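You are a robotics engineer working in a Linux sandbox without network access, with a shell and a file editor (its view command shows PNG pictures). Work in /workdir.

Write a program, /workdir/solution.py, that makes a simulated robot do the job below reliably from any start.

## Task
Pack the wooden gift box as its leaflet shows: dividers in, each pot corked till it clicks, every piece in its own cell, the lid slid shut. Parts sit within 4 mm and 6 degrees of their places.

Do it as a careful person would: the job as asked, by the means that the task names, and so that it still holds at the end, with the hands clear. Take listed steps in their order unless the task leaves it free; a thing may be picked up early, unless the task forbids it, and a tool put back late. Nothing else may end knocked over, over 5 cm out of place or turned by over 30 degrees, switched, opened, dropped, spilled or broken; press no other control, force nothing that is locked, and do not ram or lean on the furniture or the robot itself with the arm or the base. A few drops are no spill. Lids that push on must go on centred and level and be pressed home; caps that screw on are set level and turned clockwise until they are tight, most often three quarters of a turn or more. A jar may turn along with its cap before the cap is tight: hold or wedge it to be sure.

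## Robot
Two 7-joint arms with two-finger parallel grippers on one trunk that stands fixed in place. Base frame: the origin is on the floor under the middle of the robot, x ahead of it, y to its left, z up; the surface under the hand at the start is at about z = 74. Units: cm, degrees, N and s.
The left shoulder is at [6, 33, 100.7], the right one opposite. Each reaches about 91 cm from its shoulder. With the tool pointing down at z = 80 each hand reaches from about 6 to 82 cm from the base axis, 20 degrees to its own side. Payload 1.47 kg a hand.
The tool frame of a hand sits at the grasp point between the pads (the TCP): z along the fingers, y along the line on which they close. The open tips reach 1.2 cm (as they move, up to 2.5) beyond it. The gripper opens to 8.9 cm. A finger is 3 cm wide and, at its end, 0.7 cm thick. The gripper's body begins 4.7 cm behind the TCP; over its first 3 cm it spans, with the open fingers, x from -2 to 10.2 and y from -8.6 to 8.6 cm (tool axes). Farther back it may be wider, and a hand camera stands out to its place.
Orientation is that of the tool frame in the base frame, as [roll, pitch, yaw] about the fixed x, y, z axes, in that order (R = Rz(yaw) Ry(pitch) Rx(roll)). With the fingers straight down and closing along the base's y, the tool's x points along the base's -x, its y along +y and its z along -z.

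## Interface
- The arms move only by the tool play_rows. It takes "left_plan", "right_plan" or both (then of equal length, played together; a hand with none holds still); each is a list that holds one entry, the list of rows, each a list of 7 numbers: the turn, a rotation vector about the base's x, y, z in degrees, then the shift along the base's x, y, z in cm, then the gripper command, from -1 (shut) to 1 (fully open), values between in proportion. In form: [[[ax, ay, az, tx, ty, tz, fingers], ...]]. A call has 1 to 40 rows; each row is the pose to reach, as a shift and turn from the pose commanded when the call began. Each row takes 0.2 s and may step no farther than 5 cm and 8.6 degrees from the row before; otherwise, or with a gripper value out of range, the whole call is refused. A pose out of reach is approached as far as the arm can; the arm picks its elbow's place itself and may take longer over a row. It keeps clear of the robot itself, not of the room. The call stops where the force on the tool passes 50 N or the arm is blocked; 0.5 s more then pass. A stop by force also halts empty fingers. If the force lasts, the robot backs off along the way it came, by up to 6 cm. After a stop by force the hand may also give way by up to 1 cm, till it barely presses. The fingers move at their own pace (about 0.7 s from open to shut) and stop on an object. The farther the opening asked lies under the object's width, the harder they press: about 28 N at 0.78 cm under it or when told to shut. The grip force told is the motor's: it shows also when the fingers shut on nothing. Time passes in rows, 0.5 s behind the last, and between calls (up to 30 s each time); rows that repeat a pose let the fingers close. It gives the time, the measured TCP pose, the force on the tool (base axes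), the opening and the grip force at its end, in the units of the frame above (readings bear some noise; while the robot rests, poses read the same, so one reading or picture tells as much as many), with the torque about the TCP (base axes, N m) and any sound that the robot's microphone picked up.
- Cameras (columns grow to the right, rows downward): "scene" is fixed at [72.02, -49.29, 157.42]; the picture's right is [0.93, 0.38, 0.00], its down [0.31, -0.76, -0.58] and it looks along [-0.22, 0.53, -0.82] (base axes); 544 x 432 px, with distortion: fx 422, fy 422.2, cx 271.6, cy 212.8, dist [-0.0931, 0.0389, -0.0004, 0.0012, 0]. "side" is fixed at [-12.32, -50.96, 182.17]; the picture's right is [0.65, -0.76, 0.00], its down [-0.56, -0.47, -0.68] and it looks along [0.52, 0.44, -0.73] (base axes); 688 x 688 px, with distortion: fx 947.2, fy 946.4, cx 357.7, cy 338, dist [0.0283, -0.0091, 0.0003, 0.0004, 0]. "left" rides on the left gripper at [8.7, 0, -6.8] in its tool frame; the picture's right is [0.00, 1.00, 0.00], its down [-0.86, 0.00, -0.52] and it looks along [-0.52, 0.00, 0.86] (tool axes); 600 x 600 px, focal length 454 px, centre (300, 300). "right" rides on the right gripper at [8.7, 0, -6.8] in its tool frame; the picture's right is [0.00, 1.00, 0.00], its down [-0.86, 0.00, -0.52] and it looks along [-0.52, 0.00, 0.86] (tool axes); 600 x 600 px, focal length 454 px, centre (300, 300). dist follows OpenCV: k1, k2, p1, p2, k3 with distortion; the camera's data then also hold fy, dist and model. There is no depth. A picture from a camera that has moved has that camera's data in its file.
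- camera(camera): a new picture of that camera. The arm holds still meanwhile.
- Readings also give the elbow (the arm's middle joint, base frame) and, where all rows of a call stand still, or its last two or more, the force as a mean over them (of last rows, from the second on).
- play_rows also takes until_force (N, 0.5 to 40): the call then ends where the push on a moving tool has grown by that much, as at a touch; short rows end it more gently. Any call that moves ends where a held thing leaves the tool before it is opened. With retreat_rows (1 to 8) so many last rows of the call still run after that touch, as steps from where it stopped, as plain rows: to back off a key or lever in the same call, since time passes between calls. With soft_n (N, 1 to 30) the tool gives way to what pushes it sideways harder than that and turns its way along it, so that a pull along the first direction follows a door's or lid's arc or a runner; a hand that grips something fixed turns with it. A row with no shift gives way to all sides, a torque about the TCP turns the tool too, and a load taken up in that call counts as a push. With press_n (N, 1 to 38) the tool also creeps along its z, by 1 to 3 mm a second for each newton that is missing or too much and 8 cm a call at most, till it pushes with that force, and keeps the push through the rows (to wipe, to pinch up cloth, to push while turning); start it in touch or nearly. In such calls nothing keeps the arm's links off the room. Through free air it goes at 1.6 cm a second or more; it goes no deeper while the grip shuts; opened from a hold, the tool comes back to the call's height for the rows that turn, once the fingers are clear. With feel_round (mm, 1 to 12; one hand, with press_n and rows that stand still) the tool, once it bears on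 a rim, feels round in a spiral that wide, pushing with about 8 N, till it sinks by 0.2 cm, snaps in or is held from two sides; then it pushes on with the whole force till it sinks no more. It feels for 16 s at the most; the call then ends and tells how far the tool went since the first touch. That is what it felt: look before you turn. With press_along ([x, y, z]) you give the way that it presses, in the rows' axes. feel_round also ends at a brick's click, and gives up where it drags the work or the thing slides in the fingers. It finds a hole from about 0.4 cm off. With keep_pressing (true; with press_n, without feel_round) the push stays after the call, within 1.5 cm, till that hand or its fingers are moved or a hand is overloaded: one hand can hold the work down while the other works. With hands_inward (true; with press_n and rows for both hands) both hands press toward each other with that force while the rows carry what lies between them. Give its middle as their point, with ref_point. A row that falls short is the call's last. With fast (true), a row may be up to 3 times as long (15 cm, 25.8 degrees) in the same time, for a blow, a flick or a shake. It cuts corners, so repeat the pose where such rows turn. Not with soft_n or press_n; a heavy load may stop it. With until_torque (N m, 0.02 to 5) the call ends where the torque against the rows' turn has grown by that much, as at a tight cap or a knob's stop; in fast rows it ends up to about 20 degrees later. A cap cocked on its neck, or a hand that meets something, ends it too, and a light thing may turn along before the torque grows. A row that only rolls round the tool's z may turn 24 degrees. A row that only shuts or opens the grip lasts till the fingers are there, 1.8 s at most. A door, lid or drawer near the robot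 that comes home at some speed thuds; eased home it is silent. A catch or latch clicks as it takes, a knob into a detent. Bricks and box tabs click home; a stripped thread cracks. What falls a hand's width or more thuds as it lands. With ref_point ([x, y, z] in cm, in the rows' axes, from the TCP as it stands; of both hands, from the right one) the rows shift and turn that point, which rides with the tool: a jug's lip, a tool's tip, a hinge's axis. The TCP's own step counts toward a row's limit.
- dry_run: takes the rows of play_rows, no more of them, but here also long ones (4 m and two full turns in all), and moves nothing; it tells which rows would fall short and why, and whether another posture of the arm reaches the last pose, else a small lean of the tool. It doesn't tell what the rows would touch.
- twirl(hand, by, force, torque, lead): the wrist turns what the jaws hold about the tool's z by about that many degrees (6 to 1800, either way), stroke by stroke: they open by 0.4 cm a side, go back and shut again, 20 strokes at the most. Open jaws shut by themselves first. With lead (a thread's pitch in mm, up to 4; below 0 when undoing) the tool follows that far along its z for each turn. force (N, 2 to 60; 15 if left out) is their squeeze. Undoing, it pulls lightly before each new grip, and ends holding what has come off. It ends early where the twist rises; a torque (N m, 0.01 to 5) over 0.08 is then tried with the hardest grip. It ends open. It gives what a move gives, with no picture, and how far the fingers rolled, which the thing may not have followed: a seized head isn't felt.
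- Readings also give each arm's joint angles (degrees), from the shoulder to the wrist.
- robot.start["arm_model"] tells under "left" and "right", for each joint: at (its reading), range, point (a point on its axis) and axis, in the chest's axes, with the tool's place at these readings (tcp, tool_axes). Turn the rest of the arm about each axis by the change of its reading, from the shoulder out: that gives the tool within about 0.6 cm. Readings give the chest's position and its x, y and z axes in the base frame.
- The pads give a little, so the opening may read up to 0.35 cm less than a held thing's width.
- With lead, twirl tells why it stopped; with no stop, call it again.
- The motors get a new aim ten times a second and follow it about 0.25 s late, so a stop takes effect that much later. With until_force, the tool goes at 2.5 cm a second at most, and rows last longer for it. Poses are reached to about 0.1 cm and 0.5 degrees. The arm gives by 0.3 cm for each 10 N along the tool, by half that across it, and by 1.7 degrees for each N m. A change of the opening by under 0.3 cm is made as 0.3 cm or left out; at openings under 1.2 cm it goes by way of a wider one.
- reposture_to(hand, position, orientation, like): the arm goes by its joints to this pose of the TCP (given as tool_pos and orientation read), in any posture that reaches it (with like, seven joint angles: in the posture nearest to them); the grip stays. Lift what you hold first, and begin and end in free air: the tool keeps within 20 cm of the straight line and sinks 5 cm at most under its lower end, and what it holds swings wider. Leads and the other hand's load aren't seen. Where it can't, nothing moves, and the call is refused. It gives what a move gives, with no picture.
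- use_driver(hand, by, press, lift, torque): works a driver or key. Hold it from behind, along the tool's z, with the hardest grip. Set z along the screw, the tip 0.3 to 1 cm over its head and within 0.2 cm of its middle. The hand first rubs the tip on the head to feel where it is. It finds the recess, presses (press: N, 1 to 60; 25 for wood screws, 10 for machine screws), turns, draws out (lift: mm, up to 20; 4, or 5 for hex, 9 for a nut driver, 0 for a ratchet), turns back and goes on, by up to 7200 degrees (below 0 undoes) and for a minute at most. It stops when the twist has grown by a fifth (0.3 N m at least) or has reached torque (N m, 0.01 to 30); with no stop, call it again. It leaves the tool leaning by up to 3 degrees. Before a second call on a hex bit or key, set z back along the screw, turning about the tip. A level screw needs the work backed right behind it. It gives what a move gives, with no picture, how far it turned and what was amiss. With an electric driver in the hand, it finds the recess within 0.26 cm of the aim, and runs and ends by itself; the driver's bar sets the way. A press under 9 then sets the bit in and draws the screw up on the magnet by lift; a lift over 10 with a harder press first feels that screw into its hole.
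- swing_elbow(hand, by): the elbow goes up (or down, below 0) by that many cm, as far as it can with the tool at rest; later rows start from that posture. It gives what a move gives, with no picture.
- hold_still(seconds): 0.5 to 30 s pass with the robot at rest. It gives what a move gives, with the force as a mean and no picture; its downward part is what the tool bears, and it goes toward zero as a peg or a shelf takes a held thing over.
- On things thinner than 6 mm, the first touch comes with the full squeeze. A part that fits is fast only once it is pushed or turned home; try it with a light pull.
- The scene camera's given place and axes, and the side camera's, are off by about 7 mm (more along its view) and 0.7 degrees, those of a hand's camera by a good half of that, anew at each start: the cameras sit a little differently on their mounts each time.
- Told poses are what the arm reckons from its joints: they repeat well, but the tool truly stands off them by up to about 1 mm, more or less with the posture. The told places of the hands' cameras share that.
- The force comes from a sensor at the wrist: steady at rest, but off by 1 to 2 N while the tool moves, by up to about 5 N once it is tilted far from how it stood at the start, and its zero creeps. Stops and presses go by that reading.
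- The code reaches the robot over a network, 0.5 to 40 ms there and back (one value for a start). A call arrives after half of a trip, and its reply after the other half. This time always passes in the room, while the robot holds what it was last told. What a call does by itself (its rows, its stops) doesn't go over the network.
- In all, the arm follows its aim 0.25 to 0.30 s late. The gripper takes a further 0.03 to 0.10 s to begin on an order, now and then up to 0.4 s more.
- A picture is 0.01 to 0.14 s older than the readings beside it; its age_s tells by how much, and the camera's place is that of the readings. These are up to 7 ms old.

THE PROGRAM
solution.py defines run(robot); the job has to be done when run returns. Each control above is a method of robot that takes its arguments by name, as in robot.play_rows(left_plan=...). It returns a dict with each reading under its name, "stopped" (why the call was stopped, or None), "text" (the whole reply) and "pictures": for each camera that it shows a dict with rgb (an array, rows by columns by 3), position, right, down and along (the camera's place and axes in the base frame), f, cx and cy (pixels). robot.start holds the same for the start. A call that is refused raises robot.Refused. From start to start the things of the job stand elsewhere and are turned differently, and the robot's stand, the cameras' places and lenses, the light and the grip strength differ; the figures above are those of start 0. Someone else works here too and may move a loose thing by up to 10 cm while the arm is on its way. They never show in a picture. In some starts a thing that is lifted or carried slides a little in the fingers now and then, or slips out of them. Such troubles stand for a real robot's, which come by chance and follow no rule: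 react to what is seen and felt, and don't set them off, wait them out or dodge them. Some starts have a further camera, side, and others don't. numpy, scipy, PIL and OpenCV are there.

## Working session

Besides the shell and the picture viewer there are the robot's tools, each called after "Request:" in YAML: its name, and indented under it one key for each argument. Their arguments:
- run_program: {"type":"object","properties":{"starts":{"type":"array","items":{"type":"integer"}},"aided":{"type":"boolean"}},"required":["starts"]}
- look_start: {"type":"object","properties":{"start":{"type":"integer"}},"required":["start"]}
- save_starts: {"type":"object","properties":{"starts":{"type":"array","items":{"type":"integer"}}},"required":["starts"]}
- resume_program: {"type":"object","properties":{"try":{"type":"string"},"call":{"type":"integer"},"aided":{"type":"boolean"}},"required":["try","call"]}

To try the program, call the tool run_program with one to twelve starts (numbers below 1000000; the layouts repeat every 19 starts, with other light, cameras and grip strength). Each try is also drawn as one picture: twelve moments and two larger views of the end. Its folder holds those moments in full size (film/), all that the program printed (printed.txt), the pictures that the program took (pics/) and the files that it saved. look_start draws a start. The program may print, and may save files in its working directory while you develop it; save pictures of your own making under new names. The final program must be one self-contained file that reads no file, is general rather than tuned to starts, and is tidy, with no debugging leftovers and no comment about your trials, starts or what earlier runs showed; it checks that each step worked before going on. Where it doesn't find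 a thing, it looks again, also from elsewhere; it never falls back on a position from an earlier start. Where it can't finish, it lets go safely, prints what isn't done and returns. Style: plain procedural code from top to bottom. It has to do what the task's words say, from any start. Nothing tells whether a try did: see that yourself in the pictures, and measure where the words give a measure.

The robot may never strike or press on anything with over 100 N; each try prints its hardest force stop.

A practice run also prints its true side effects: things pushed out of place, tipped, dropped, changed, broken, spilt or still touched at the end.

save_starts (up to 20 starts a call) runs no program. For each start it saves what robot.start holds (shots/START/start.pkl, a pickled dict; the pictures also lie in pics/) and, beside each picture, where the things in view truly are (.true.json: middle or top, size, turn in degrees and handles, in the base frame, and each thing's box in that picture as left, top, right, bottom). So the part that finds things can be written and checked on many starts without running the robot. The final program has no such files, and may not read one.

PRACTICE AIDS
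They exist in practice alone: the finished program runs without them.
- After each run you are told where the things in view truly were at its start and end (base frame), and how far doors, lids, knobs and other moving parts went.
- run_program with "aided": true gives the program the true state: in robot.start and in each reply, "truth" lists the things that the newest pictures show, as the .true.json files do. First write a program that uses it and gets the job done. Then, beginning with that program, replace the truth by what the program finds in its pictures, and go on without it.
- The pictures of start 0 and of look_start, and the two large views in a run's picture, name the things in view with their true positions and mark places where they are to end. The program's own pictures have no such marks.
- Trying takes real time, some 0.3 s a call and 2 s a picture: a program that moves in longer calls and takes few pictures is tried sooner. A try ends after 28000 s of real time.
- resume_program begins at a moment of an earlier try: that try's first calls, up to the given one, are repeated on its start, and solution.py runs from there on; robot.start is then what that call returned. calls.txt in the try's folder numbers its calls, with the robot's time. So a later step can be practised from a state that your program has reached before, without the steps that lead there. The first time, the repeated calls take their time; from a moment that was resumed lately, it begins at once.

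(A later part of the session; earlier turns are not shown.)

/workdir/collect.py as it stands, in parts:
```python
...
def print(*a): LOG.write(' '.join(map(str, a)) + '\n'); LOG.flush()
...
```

```bash
cd /workdir; python3 - <<'EOF'
import re,glob
for s in [6,8,9,10,11,13,17,18]:
    L=open(f'runs/008_start{s}/log.txt').read().split('\n'); print('--',s)
    base={}
    for l in L:
        if l.startswith('REL'):
            m=re.match(r'REL (.*) ([bc]) \[(.*)\] (\d+)',l)
            if not m: print(l[:160]); continue
            k=m[1]; v=[float(x) for x in m[3].split()]
            exp=2.75 if 'div' in k else 2.15 if ('cork' in k or 'lid' in k) else 3.9
            if abs(v[2]-exp)>.22 or abs(v[0])>.22 or int(m[4])>2 or 'None None' not in l: print(l[:260])
        elif l.startswith(('LOST','BLOCKED')) or l.startswith('MOVED') and 'mould' not in l and 'wall' not in l: print(l[:150])
        elif l.startswith('BOX') and s in (6,8,13):
            print(re.sub(r"'size.*?\], |, 'foot.*|stopped in.*|'name': 'gift box', ",'',l)[:150])
EOF
```

```text
-- 6
BOX t 296.7 [48.74, 1.63, 81.41] [180.0, 0.0, -103.6] F [-0.4, 0.5, 0.3] M [-0.09, -0.05, 0.01] w 3.43 0.0 None {}
BOX t 299.6 [48.81, 1.62, 89.4] [179.6, 0.0, -104.1] F [0.0, 0.5, -2.6] M [-0.05, 0.16, 0.0] w 0.9 28.3 None {}
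MOVED 299.6 gift box [54.2, 0.3, 77.7] [54.3, 0.3, 85.7] -104.0
BOX {'centre': [54.3, 0.3, 85.7], 'yaw': -104.0, 'tilt': 1
BOX t 301.1 [44.76, 1.7, 89.42] [180.0, -0.2, -83.9] F [-0.1, 0.4, -2.4] M [-0.1, 0.14, 0.0] w 0.9 28.2 None {}
MOVED 301.1 gift box [54.3, 0.3, 85.7] [50.4, 2.3, 85.7] -84.0
BOX {'centre': [50.4, 2.3, 85.7], 'yaw': -84.0, 'tilt': 1
BOX t 306.5 [48.82, 1.67, 82.1] [-179.8, 0.6, -103.8] F [0.2, 0.5, -1.9] M [-0.09, 0.13, 0.02] w 0.9 28.2 
-- 8
BOX t 272.0 [58.53, 11.99, 81.37] [-179.8, 0.1, -92.4] F [-0.9, -0.1, 0.2] M [0.01, -0.11, 0.01] w 3.48 0.0 None {}
BOX t 275.8 [58.54, 12.02, 89.31] [179.9, 0.1, -92.3] F [-0.4, -0.1, -2.4] M [0.02, 0.09, 0.01] w 0.87 27.9 None {}
MOVED 275.8 gift box [64.2, 11.8, 77.7] [64.1, 11.8, 85.6] -92.0
BOX {'centre': [64.1, 11.8, 85.6], 'yaw': -92.0, 'tilt': 0
BOX t 277.1 [54.57, 11.97, 89.47] [-180.0, 0.0, -71.9] F [-0.3, 0.1, -2.5] M [-0.06, 0.1, 0.01] w 0.87 28.0 None {}
MOVED 277.1 gift box [64.1, 11.8, 85.6] [59.9, 13.7, 85.8] -72.0
BOX {'centre': [59.9, 13.7, 85.8], 'yaw': -72.0, 'tilt': 0
BOX t 282.7 [58.74, 11.97, 81.45] [-179.9, -0.1, -91.8] F [-0.7, 0.1, -1.9] M [-0.03, -0.01, 0.03] w 0.87 28.3 
-- 9
MOVED 296.6 gift box [53.6, -7.5, 77.7] [53.6, -7.5, 85.8] 86.0
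MOVED 298.1 gift box [53.6, -7.5, 85.8] [49.4, -5.6, 85.8] 106.0
-- 10
MOVED 115.8 purple pot [50.8, 0.9, 76.2] [49.6, -1.7, 76.2] 49.0
MOVED 119.8 purple pot [49.6, -1.7, 76.2] [48.5, -4.0, 76.2] 49.0
BLOCKED cork14
-- 11
REL red pot b [ 0.4  0.1 13. ] 0 61.0 0.0 stopped in row 3 (left hand): the held thing left the tool; the commanded pose is now the measured one None 92.9
LOST red pot time: 92.9
MOVED 239.7 gift box [60.1, 15.0, 77.7] [60.1, 15.0, 85.7] -91.0
MOVED 241.1 gift box [60.1, 15.0, 85.7] [55.8, 17.0, 85.8] -71.0
-- 13
REL cork13 b [-0.  -0.   2.7] 0 -170.0 2.67 None None 230.2
REL cork13 c [0.  0.  2.7] 0 -170.0 2.67 None None 232.6
BOX t 266.9 [61.13, -4.21, 81.45] [-179.8, -0.3, -101.9] F [-0.4, -0.1, -0.2] M [0.03, -0.06, -0.01] w 3.51 0.0 None {}
BOX t 270.0 [61.07, -4.23, 89.4] [-179.7, 0.3, -102.4] F [-0.2, -0.2, -3.1] M [0.05, 0.11, -0.03] w 0.93 28.4 None {}
MOVED 270.0 gift box [66.6, -5.3, 77.7] [66.6, -5.2, 85.0] -102.0
BOX {'centre': [66.6, -5.2, 85.0], 'yaw': -102.0, 'tilt': 7
BOX t 271.4 [57.17, -4.08, 89.51] [-179.9, -0.2, -81.7] F [-0.2, 0.0, 0.1] M [0.01, -0.03, -0.01] w 0.0 21.8 
MOVED 271.4 gift box [66.6, -5.2, 85.0] [61.1, -3.9, 78.6] -84.0
BOX {'centre': [61.1, -3.9, 78.6], 'yaw': -84.0, 'tilt': 5
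BOX t 276.6 [61.13, -4.13, 80.97] [-180.0, -0.1, -101.9] F [0.0, 0.0, 0.0] M [0.02, -0.01, -0.01] w 0.0 22.2 None {}
-- 17
MOVED 302.6 gift box [55.5, 13.3, 77.7] [55.5, 13.2, 85.8] 82.0
MOVED 303.9 gift box [55.5, 13.2, 85.8] [51.4, 15.2, 85.6] 102.0
-- 18
REL long divider c [-0.1  0.2  3. ] 1 0.0 0.27 None None 74.3
REL red pot b [ 2.4  5.7 12.9] 92 60.0 0.0 stopped in row 3 (left hand): the held thing left the tool; the commanded pose is now the measured one None 88.7
LOST red pot time: 88.7
REL sliding lid b [0.  7.6 2.6] 0 10.0 1.6 None None 174.0
REL sliding lid c [-0.   7.6  2.7] 1 10.0 1.6 None None 177.7
MOVED 279.1 gift box [61.4, 17.5, 77.7] [61.4, 17.5, 85.8] 2.0
MOVED 280.5 gift box [61.4, 17.5, 85.8] [59.2, 17.7, 85.8] 22.0
```

```bash
cd /workdir; ls; cat lib0.py
```

```text
ba.py
collect.py
fit0.py
kin.py
lib0.py
mont.py
pics
rect.py
runs
shots
solution.py
start0
t1.py
tmp
import numpy as np, pickle
from scipy.spatial.transform import Rotation as Rot
from PIL import Image
S = {}
SIDE = {'left': 1, 'right': -1}
def upd(r):
    S['r'] = r
    return r
def pose(h):
    r = S['r']
    return np.array(r[h + '_tool_pos'], float), Rot.from_euler('xyz', r[h + '_orientation'], degrees=True).as_matrix()
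def down(yaw=0, pitch=0):
    return (Rot.from_euler('z', yaw, degrees=True) * Rot.from_euler('y', -pitch, degrees=True) * Rot.from_euler('xyz', [180, 0, 180], degrees=True)).as_matrix()
def wrap(a): return (a + 180) % 360 - 180
def rel_yaw(h, p, yaw):
    rad = np.degrees(np.arctan2(p[1] - 33 * SIDE[h], p[0] - 6))
    return rad + SIDE[h] * ((SIDE[h] * (yaw - rad) + 10) % 360 - 10)
def move(robot, h, p, yaw, pitch=0, g=None, step=4.5, quiet=False, **kw):
    p0, R0 = pose(h)
    g = S.get(h + 'g', 1.0) if g is None else g
    S[h + 'g'] = g
    y0 = np.degrees(np.arctan2(-R0[0, 1], R0[1, 1])); t0 = np.degrees(np.arctan2(R0[2, 0], R0[2,2]*-1)) * -1
    y0 = S.get(h + 'yaw', 0) + wrap(y0 - S.get(h + 'yaw', 0)); y1 = rel_yaw(h, p, yaw)
    d = np.array(p) - p0
    n = int(max(1, np.ceil(np.linalg.norm(d) / step), np.ceil(np.hypot(y1 - y0, pitch - t0) / 7.5)))
    e = Rot.from_matrix(down(y0, t0).T @ R0).as_rotvec()
    n += int(np.degrees(np.linalg.norm(e)) / 2)
    P = [(p0 + d * k / n, down(y0 + (y1 - y0) * k / n, t0 + (pitch - t0) * k / n) @ Rot.from_rotvec(e * (1 - k / n)).as_matrix()) for k in range(1, n + 1)]
    for i in range(0, n, 22):
        p0, R0 = pose(h)
        rows = [[float(x) for x in [*Rot.from_matrix(R @ R0.T).as_rotvec(degrees=True), *(q - p0), g]] for q, R in P[i:i + 22]]
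        try: r = upd(robot.play_rows(**{h + '_plan': [rows]}, **kw))
        except robot.Refused as ex: print(ex); break
    S[h + 'yaw'] = y1; S[h + 'pitch'] = pitch
    q, R = pose(h)
    if not quiet: print(h, 'to', np.round(p, 1), round(y1), pitch, 'err', np.round(q - p, 2), round(np.degrees(Rot.from_matrix(R @ down(yaw, pitch).T).magnitude()), 1), r['stopped'], r[h+'_joint angles'], r[h+'_elbow'])
    return r
def shot(robot, cam, name):
    r = robot.camera(camera=cam)
    pic = r['pictures'][cam]
    Image.fromarray(pic['rgb']).save(name + '.png')
    pickle.dump({'pic': pic, 'read': {k: v for k, v in S['r'].items() if k != 'pictures'}, 'truth': r.get('truth')}, open(name + '.pkl', 'wb'))
    return r
def view(robot, h, P, yaw, pitch, dist, ang, name, g=None):
    R = down(yaw, pitch)
    ray = R @ np.array([-np.sin(np.radians(ang)), 0, np.cos(np.radians(ang))])
    p = np.array(P) - ray * dist - R @ np.array([8.7, 0, -6.8])
    move(robot, h, p, yaw, pitch, g)
    shot(robot, h, name)
def tip(w): return 1.15 + np.sqrt(5.5 ** 2 - (w / 2 - .9) ** 2) - 4.204
def G(w): return w / 4.45 - 1
def info(r, h, tag=''):
    print(tag, 't', r['time'], r[h + '_tool_pos'], r[h + '_orientation'], 'F', r[h + '_wrist_force'], 'M', r[h + '_moment'], 'w', r[h + '_grip_width'], r[h + '_gripper_force'], r['stopped'], {k: v for k, v in r.items() if not k.startswith(('left_', 'right_', 'chest', 'left joints', 'right joints')) and k not in ('text', 'time', 'stopped', 'truth', 'pictures')})
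def grip(robot, h, w):
    S[h + 'g'] = G(w)
    r = upd(robot.play_rows(**{h + '_plan': [[[0, 0, 0, 0, 0, 0, G(w)]]]})); info(r, h, 'grip'); return r
def planar(h, p, yaw):
    d = np.array(p[:2]) - [6, 33 * SIDE[h]]; az = np.degrees(np.arctan2(d[1], d[0]))
    rho = np.hypot(*d) - 7.6; a = p[2] + 24.7 - 100.7; D = np.hypot(rho, a)
    l1, l2 = 29.77, 35.12
    up = np.degrees(np.arctan2(rho, a) - np.arccos((l1 * l1 + D * D - l2 * l2) / (2 * l1 * D)))
    bend = 180 - np.degrees(np.arccos((l1 * l1 + l2 * l2 - D * D) / (2 * l1 * l2)))
    j2 = up - 10.16; j4 = bend + 10.16 + 12.75
    return [float(x) for x in (-az * SIDE[h], j2, 0, j4, 0, 180 - j2 - j4, (SIDE[h] * (yaw - az)) % 360 - 180)]
def jump(robot, h, p, yaw):
    like = planar(h, p, yaw)
    t = S['r']['time']
    r = upd(robot.reposture_to(hand=h, position=[float(x) for x in p], orientation=Rot.from_matrix(down(yaw)).as_euler('xyz', degrees=True).tolist(), like=like))
    S[h + 'yaw'] = rel_yaw(h, p, yaw); S[h + 'pitch'] = 0
    print('jump', np.round(like, 1), r[h + '_joint angles'], np.round(np.array(r[h + '_tool_pos']) - p, 2), r['time'] - t)
```

```bash
cd /workdir; cat ba.py | head -80; cat fit0.py; cat rect.py; cat mont.py; ls runs runs/008_start6 | head -150
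```

```text
import pickle, glob, sys, numpy as np, cv2
from scipy.spatial.transform import Rotation as Rot
from scipy.optimize import least_squares
np.set_printoptions(precision=3, suppress=True, linewidth=150)
def load(f, h):
    d = pickle.load(open(f, 'rb')); p = d['pic']
    Rt = Rot.from_euler('xyz', d['read'][h + '_orientation'], degrees=True).as_matrix(); t = np.array(d['read'][h + '_tool_pos'])
    C = Rot.from_matrix(np.c_[p['right'], p['down'], p['along']]).as_matrix()
    return dict(rgb=p['rgb'], C=C, c=np.array(p['position']), Rt=Rt, t=t, f=p['f'], name=f.split('/')[-1][:-4], age=p['age_s'], w=d['read'][h + '_grip_width'])
def cam(v, x):
    return v['C'] @ Rot.from_rotvec(x[:3], degrees=True).as_matrix(), v['c'] + v['C'] @ x[3:6]
def rays(v, uv, x, pp=299.5):
    C, c = cam(v, x)
    d = np.c_[(np.atleast_2d(uv) - pp) / v['f'], np.ones(len(np.atleast_2d(uv)))] @ C.T
    return c, d / np.linalg.norm(d, axis=1, keepdims=True)
def proj(v, P, x, pp=299.5):
    C, c = cam(v, x); q = (np.atleast_2d(P) - c) @ C
    return q[:, :2] / q[:, 2:] * v['f'] + pp
def calibrate(V, pp=299.5, verbose=True):
    sift = cv2.SIFT_create(contrastThreshold=0.01, enable_precise_upscale=True)
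    mask = np.full((600, 600), 255, np.uint8); mask[360:, :170] = 0; mask[360:, 430:] = 0
    for v in V:
        if 'uv' in v: continue
        g = cv2.GaussianBlur(cv2.cvtColor(v['rgb'], cv2.COLOR_RGB2GRAY), (0, 0), 0.6)
        k, v['des'] = sift.detectAndCompute(g, mask); v['uv'] = np.array([a.pt for a in k])
    M = []
    for i in range(len(V)):
        for j in range(i):
            m = [a for a, b in cv2.BFMatcher().knnMatch(V[i]['des'], V[j]['des'], k=2) if a.distance < 0.75 * b.distance]
            if len(m) < 8 or np.linalg.norm(V[i]['c'] - V[j]['c']) < 2: continue
            M.append((i, j, V[i]['uv'][[a.queryIdx for a in m]], V[j]['uv'][[a.trainIdx for a in m]]))
    def res(x, M):
        out = []
        for i, j, a, b in M:
            c1, d1 = rays(V[i], a, x, pp); c2, d2 = rays(V[j], b, x, pp); t = c2 - c1
            n1 = np.cross(t, d1); n2 = np.cross(t, d2)
            out.append((n1 * d2).sum(1) / np.sqrt((n1 ** 2).sum(1) + (n2 ** 2).sum(1)) * 454)
        return out
    x = np.zeros(6)
    for thr in [15, 5, 2, 1.2]:
        r = res(x, M); M2 = [(i, j, a[abs(e) < thr], b[abs(e) < thr]) for (i, j, a, b), e in zip(M, r) if (abs(e) < thr).sum() > 4]
        s = least_squares(lambda x: np.concatenate(res(x, M2)), x, loss='cauchy', f_scale=thr / 4); x = s.x
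    if verbose:
        print('pp', pp, 'x', x, 'n', len(s.fun), 'rms', np.std(s.fun), 'sd', np.sqrt(np.diag(np.linalg.inv(s.jac.T @ s.jac))) * np.std(s.fun))
    return x
if __name__ == '__main__':
    for h, pre in [('left', 'L'), ('right', 'R')]:
        V = [load(f, h) for f in sorted(glob.glob(f'runs/004_start0/{pre}*.pkl'))]
        V = [v for v in V if v['w'] > 8.5]
        m = np.array([np.r_[v['Rt'].T @ (v['c'] - v['t']), Rot.from_matrix(v['Rt'].T @ v['C']).as_euler('xyz', degrees=True)] for v in V])
        print(h, m.mean(0), m.std(0)); print(m[::3])
        x = calibrate(V); calibrate(V, 300); calibrate(V[::2]); calibrate(V[1::2])
        np.save(f'tmp/x_{h}.npy', x)
from rect import *
def hits(v, x, A, B, reach, n=14, sign=None):
    """edge points of segment A-B in view v"""
    if 'lab' not in v: v['lab'] = cv2.GaussianBlur(v['rgb'].astype(np.float32), (0, 0), 0.7)
    t = (np.arange(n) + .5)[:, None] / n
    P = A + (B - A) * t
    C, c = cam(v, x)
    if (((P - c) @ C)[:, 2] < 3).any(): return None
    uv = proj(v, P, x); d = uv[-1] - uv[0]
    if np.linalg.norm(d) < 15: return None
    d /= np.linalg.norm(d); nr = np.array([-d[1], d[0]])
    s = np.arange(-reach - 1, reach + 1.01, .25); w = np.arange(-4, 5)
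    G = uv[:, None, None] + s[None, :, None, None] * nr + w[None, None, :, None] * d
    pr = cv2.remap(v['lab'], G.reshape(n * len(s), len(w), 2).astype(np.float32), None, cv2.INTER_LINEAR).reshape(n, len(s), len(w), 3).mean(2)
    g = np.linalg.norm(pr[:, 8:] - pr[:, :-8], axis=2); s = s[4:-4]
    k = g.argmax(1); ok = (k > 0) & (k < len(s) - 1) & (g.max(1) > 10) & (uv > 8).all(1) & (uv < 592).all(1) & ~((uv[:, 1] > 365) & (abs(uv[:, 0] - 300) > 130))
    wt = (g - g.max(1, keepdims=True) * .8).clip(0) * (abs(s[None] - s[k][:, None]) < 2)
    off = (wt * s).sum(1) / wt.sum(1)
    return t[ok], (uv + off[:, None] * nr)[ok], nr
def solve(V, model, p0, x0, names, reaches=(6, 3, 2, 2), pp=299.5, prior=None):
    z = np.r_[x0, p0]
    for reach in reaches:
        obs = []
        for v in V:
            for k, (A, B) in enumerate(model(z[6:], cam(v, z[:6])[1])[0]):
                if not model(z[6:], cam(v, z[:6])[1])[1][k]: continue
                r = hits(v, z[:6], A, B, reach)
                if r is not None and len(r[0]): obs.append((v, k, *r))
        def res(z):
            E = model(z[6:], np.zeros(3))[0]
            return np.concatenate([(proj(v, E[k][0] + (E[k][1] - E[k][0]) * t, z[:6]) - uv) @ nr for v, k, t, uv, nr in obs] + [(z - np.r_[x0, p0]) * .3])
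        s = least_squares(res, z, loss='cauchy', f_scale=.5); z = s.x
    sd = np.sqrt(np.diag(np.linalg.inv(s.jac.T @ s.jac))) * .5
    print('mount', z[:6], sd[:6], 'mad', np.median(abs(s.fun)), len(s.fun))
    print({n: (round(a, 3), round(b, 3)) for n, a, b in zip(names, z[6:].tolist(), sd[6:].tolist())})
    i = 0; per = {}
    for v, k, t, uv, nr in obs:
        per.setdefault(v['name'], []).append(f'{k}:{np.median(s.fun[i:i + len(t)]):.1f}'); i += len(t)
    return z, per
def box(p, c):
    X, Y, yaw, L, Wd, H, He, wi, xc, xe, z0 = p
    R, t = frame(X, Y, yaw); cl = (c - t) @ R
    E = []; vis = []
    for s in (1, -1):
        E += [((-L + .3, s * Wd, H), (L - .5, s * Wd, H)), ((-7.8, s * wi, H), (7.3, s * wi, H)), ((-L + .3, s * Wd, z0), (L - .3, s * Wd, z0))]
        vis += [True, s * cl[1] > 1, s * cl[1] > Wd + 1.5]
        for e in (1, -1):
            E.append(((e * L, s * Wd, .5), (e * L, s * Wd, 6.3))); vis.append((e * cl[0] > L + 1) != (s * cl[1] > Wd + 1) and (e * cl[0] < L or s * cl[1] < Wd))
    E += [((-L, -5.7, H), (-L, 5.7, H)), ((xc, -4.8, H), (xc, 4.8, H)), ((L, -5, He), (L, 5, He)), ((xe, -4.8, He), (xe, 4.8, He)), ((L, -5.7, z0), (L, 5.7, z0)), ((-L, -5.7, z0), (-L, 5.7, z0))]
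    vis += [True, True, True, True, cl[0] > L + 1.5, cl[0] < -L - 1.5]
    return np.array(E) @ R.T + t, vis
def lid(p, c):
    X, Y, yaw, z, xo0, xo1, xi0, xi1, yo, yi = p
    R, t = frame(X, Y, yaw); xo0 = -8.4
    E = []
    for a, b, w in [(xo0, xo1, yo), (xi0, xi1, yi)]:
        E += [((a + .3, w, z), (b - .3, w, z)), ((a + .3, -w, z), (b - .3, -w, z)), ((a, -w + .3, z), (a, w - .3, z)), ((b, -w + .3, z), (b, w - .3, z))]
    return np.array(E) @ R.T + t, [1, 1, 1, c[0] * np.cos(np.radians(yaw)) + c[1] * np.sin(np.radians(yaw)) < X * np.cos(np.radians(yaw)) + Y * np.sin(np.radians(yaw)) + 5] + [1] * 4
if __name__ == '__main__':
    V = [load(f'runs/004_start0/L{k:02d}.pkl', 'left') for k in range(12)]
    z, per = solve(V, box, [65.6, 8, -81, 8.7, 6.03, 7.5, 6.6, 5.15, -8.2, 7.8, 0], np.load('tmp/x_left.npy'), 'X Y yaw L W H He wi xc xe z0'.split())
    for k, a in per.items(): print(k, *a)
    np.save('tmp/x_left.npy', z[:6])
    Lf = frame(64.7, -15.7, -63)
    stack([ortho(n, Lf, (0, 1), .3, (-9, -6), (9, 6), 41) for n in ['R02', 'R04']] + [ortho('R07', Lf, (1, 2), 8.4, (-6, -.5), (6, 3), 70), ortho('R08', Lf, (0, 2), -2.3, (4, -.5), (9, 3), 110)], 'tmp/a.png')
from ba import *
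from PIL import Image
def frame(x, y, yaw, z=74):
    return Rot.from_euler('z', yaw, degrees=True).as_matrix(), np.array([x, y, z])
def ortho(name, F, axes, fixed, lo, hi, ppc=80, run='runs/004_start0', gamma=0.7):
    h = 'left' if name[0] == 'L' else 'right'
    v = load(f'{run}/{name}.pkl', h); x = np.load(f'tmp/x_{h}.npy')
    a = np.arange(lo[0], hi[0], 1 / ppc); b = np.arange(hi[1], lo[1], -1 / ppc)
    A, B = np.meshgrid(a, b); P = np.full(A.shape + (3,), float(fixed)); P[..., axes[0]] = A; P[..., axes[1]] = B
    uv = proj(v, P.reshape(-1, 3) @ F[0].T + F[1], x).reshape(A.shape + (2,)).astype(np.float32)
    im = cv2.remap(v['rgb'], uv, None, cv2.INTER_CUBIC)
    im = (255 * (im / max(1, np.percentile(im, 99.8))).clip(0, 1) ** gamma).astype(np.uint8)
    for t in np.arange(np.ceil(lo[0] * 2) / 2, hi[0], .5):
        for u in np.arange(np.ceil(lo[1] * 2) / 2, hi[1], .5):
            cv2.circle(im, (int((t - lo[0]) * ppc), int((hi[1] - u) * ppc)), 1 + int(t % 1 == 0 and u % 1 == 0), (0, 255, 255), -1)
        if t % 1 == 0: cv2.putText(im, f'{t:.0f}', (int((t - lo[0]) * ppc) - 5, 12), 0, .45, (255, 255, 255))
    for u in np.arange(np.ceil(lo[1]), hi[1]): cv2.putText(im, f'{u:.0f}', (0, int((hi[1] - u) * ppc) + 4), 0, .45, (255, 255, 255))
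    return im
def stack(ims, out, width=1500):
    x = y = rowh = 0; pos = []
    for im in ims:
        if x + im.shape[1] > width: x = 0; y += rowh + 4; rowh = 0
        pos.append((x, y)); x += im.shape[1] + 4; rowh = max(rowh, im.shape[0])
    W = Image.new('RGB', (width, y + rowh))
    for im, p in zip(ims, pos): W.paste(Image.fromarray(im), p)
    W.save(out)
import sys
from PIL import Image, ImageDraw
out, cols, size = sys.argv[1], int(sys.argv[2]), int(sys.argv[3])
fs = sys.argv[4:]
rows = (len(fs) + cols - 1) // cols
W = Image.new('RGB', (cols * size, rows * size))
for i, f in enumerate(fs):
    im = Image.open(f).convert('RGB'); k = size / max(im.size)
    im = im.resize((int(im.size[0] * k), int(im.size[1] * k)), Image.LANCZOS)
    ImageDraw.Draw(im).text((3, 3), f.split('/')[-1], fill=(255, 255, 0))
    W.paste(im, (size * (i % cols), size * (i // cols)))
W.save(out)
runs:
002_start0
003_start0
004_start0
005_start0
006_start0
007_start1
007_start2
007_start3
007_start4
008_start10
008_start11
008_start13
008_start17
008_start18
008_start6
008_start8
008_start9

runs/008_start6:
Lb0.pkl
Lb0.png
Lb1.pkl
Lb1.png
Lb2.pkl
Lb2.png
Lb3.pkl
Lb3.png
Lf0.pkl
Lf0.png
Lf1.pkl
Lf1.png
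Lp0a.pkl
Lp0a.png
Lp0b.pkl
Lp0b.png
Lp0c.pkl
Lp0c.png
Lp1a.pkl
Lp1a.png
Lp1b.pkl
Lp1b.png
Lp1c.pkl
Lp1c.png
Lp2a.pkl
Lp2a.png
Lp2b.pkl
Lp2b.png
Lp2c.pkl
Lp2c.png
Lp6a.pkl
Lp6a.png
Lp6b.pkl
Lp6b.png
Lp6c.pkl
Lp6c.png
Ls0.pkl
Ls0.png
Ls1.pkl
Ls1.png
Ls2.pkl
Ls2.png
Lw0.pkl
Lw0.png
Lw1.pkl
Lw1.png
Lw2.pkl
Lw2.png
Rb0.pkl
Rb0.png
Rb1.pkl
Rb1.png
Rb2.pkl
Rb2.png
Rb3.pkl
Rb3.png
Rf0.pkl
Rf0.png
Rf1.pkl
Rf1.png
Rp10a.pkl
Rp10a.png
Rp10b.pkl
Rp10b.png
Rp10c.pkl
Rp10c.png
Rp11a.pkl
Rp11a.png
Rp11b.pkl
Rp11b.png
Rp11c.pkl
Rp11c.png
Rp3a.pkl
Rp3a.png
Rp3b.pkl
Rp3b.png
Rp3c.pkl
Rp3c.png
Rp4a.pkl
Rp4a.png
Rp4b.pkl
Rp4b.png
Rp4c.pkl
Rp4c.png
Rp5a.pkl
Rp5a.png
Rp5b.pkl
Rp5b.png
Rp5c.pkl
Rp5c.png
Rp7a.pkl
Rp7a.png
Rp7b.pkl
Rp7b.png
Rp7c.pkl
Rp7c.png
Rp8a.pkl
Rp8a.png
Rp8b.pkl
Rp8b.png
Rp8c.pkl
Rp8c.png
Rp9a.pkl
Rp9a.png
Rp9b.pkl
Rp9b.png
Rp9c.pkl
Rp9c.png
Rs0.pkl
Rs0.png
Rs1.pkl
Rs1.png
Rs2.pkl
Rs2.png
calls.txt
film
film.png
log.txt
pics
printed.txt
solution.py
```

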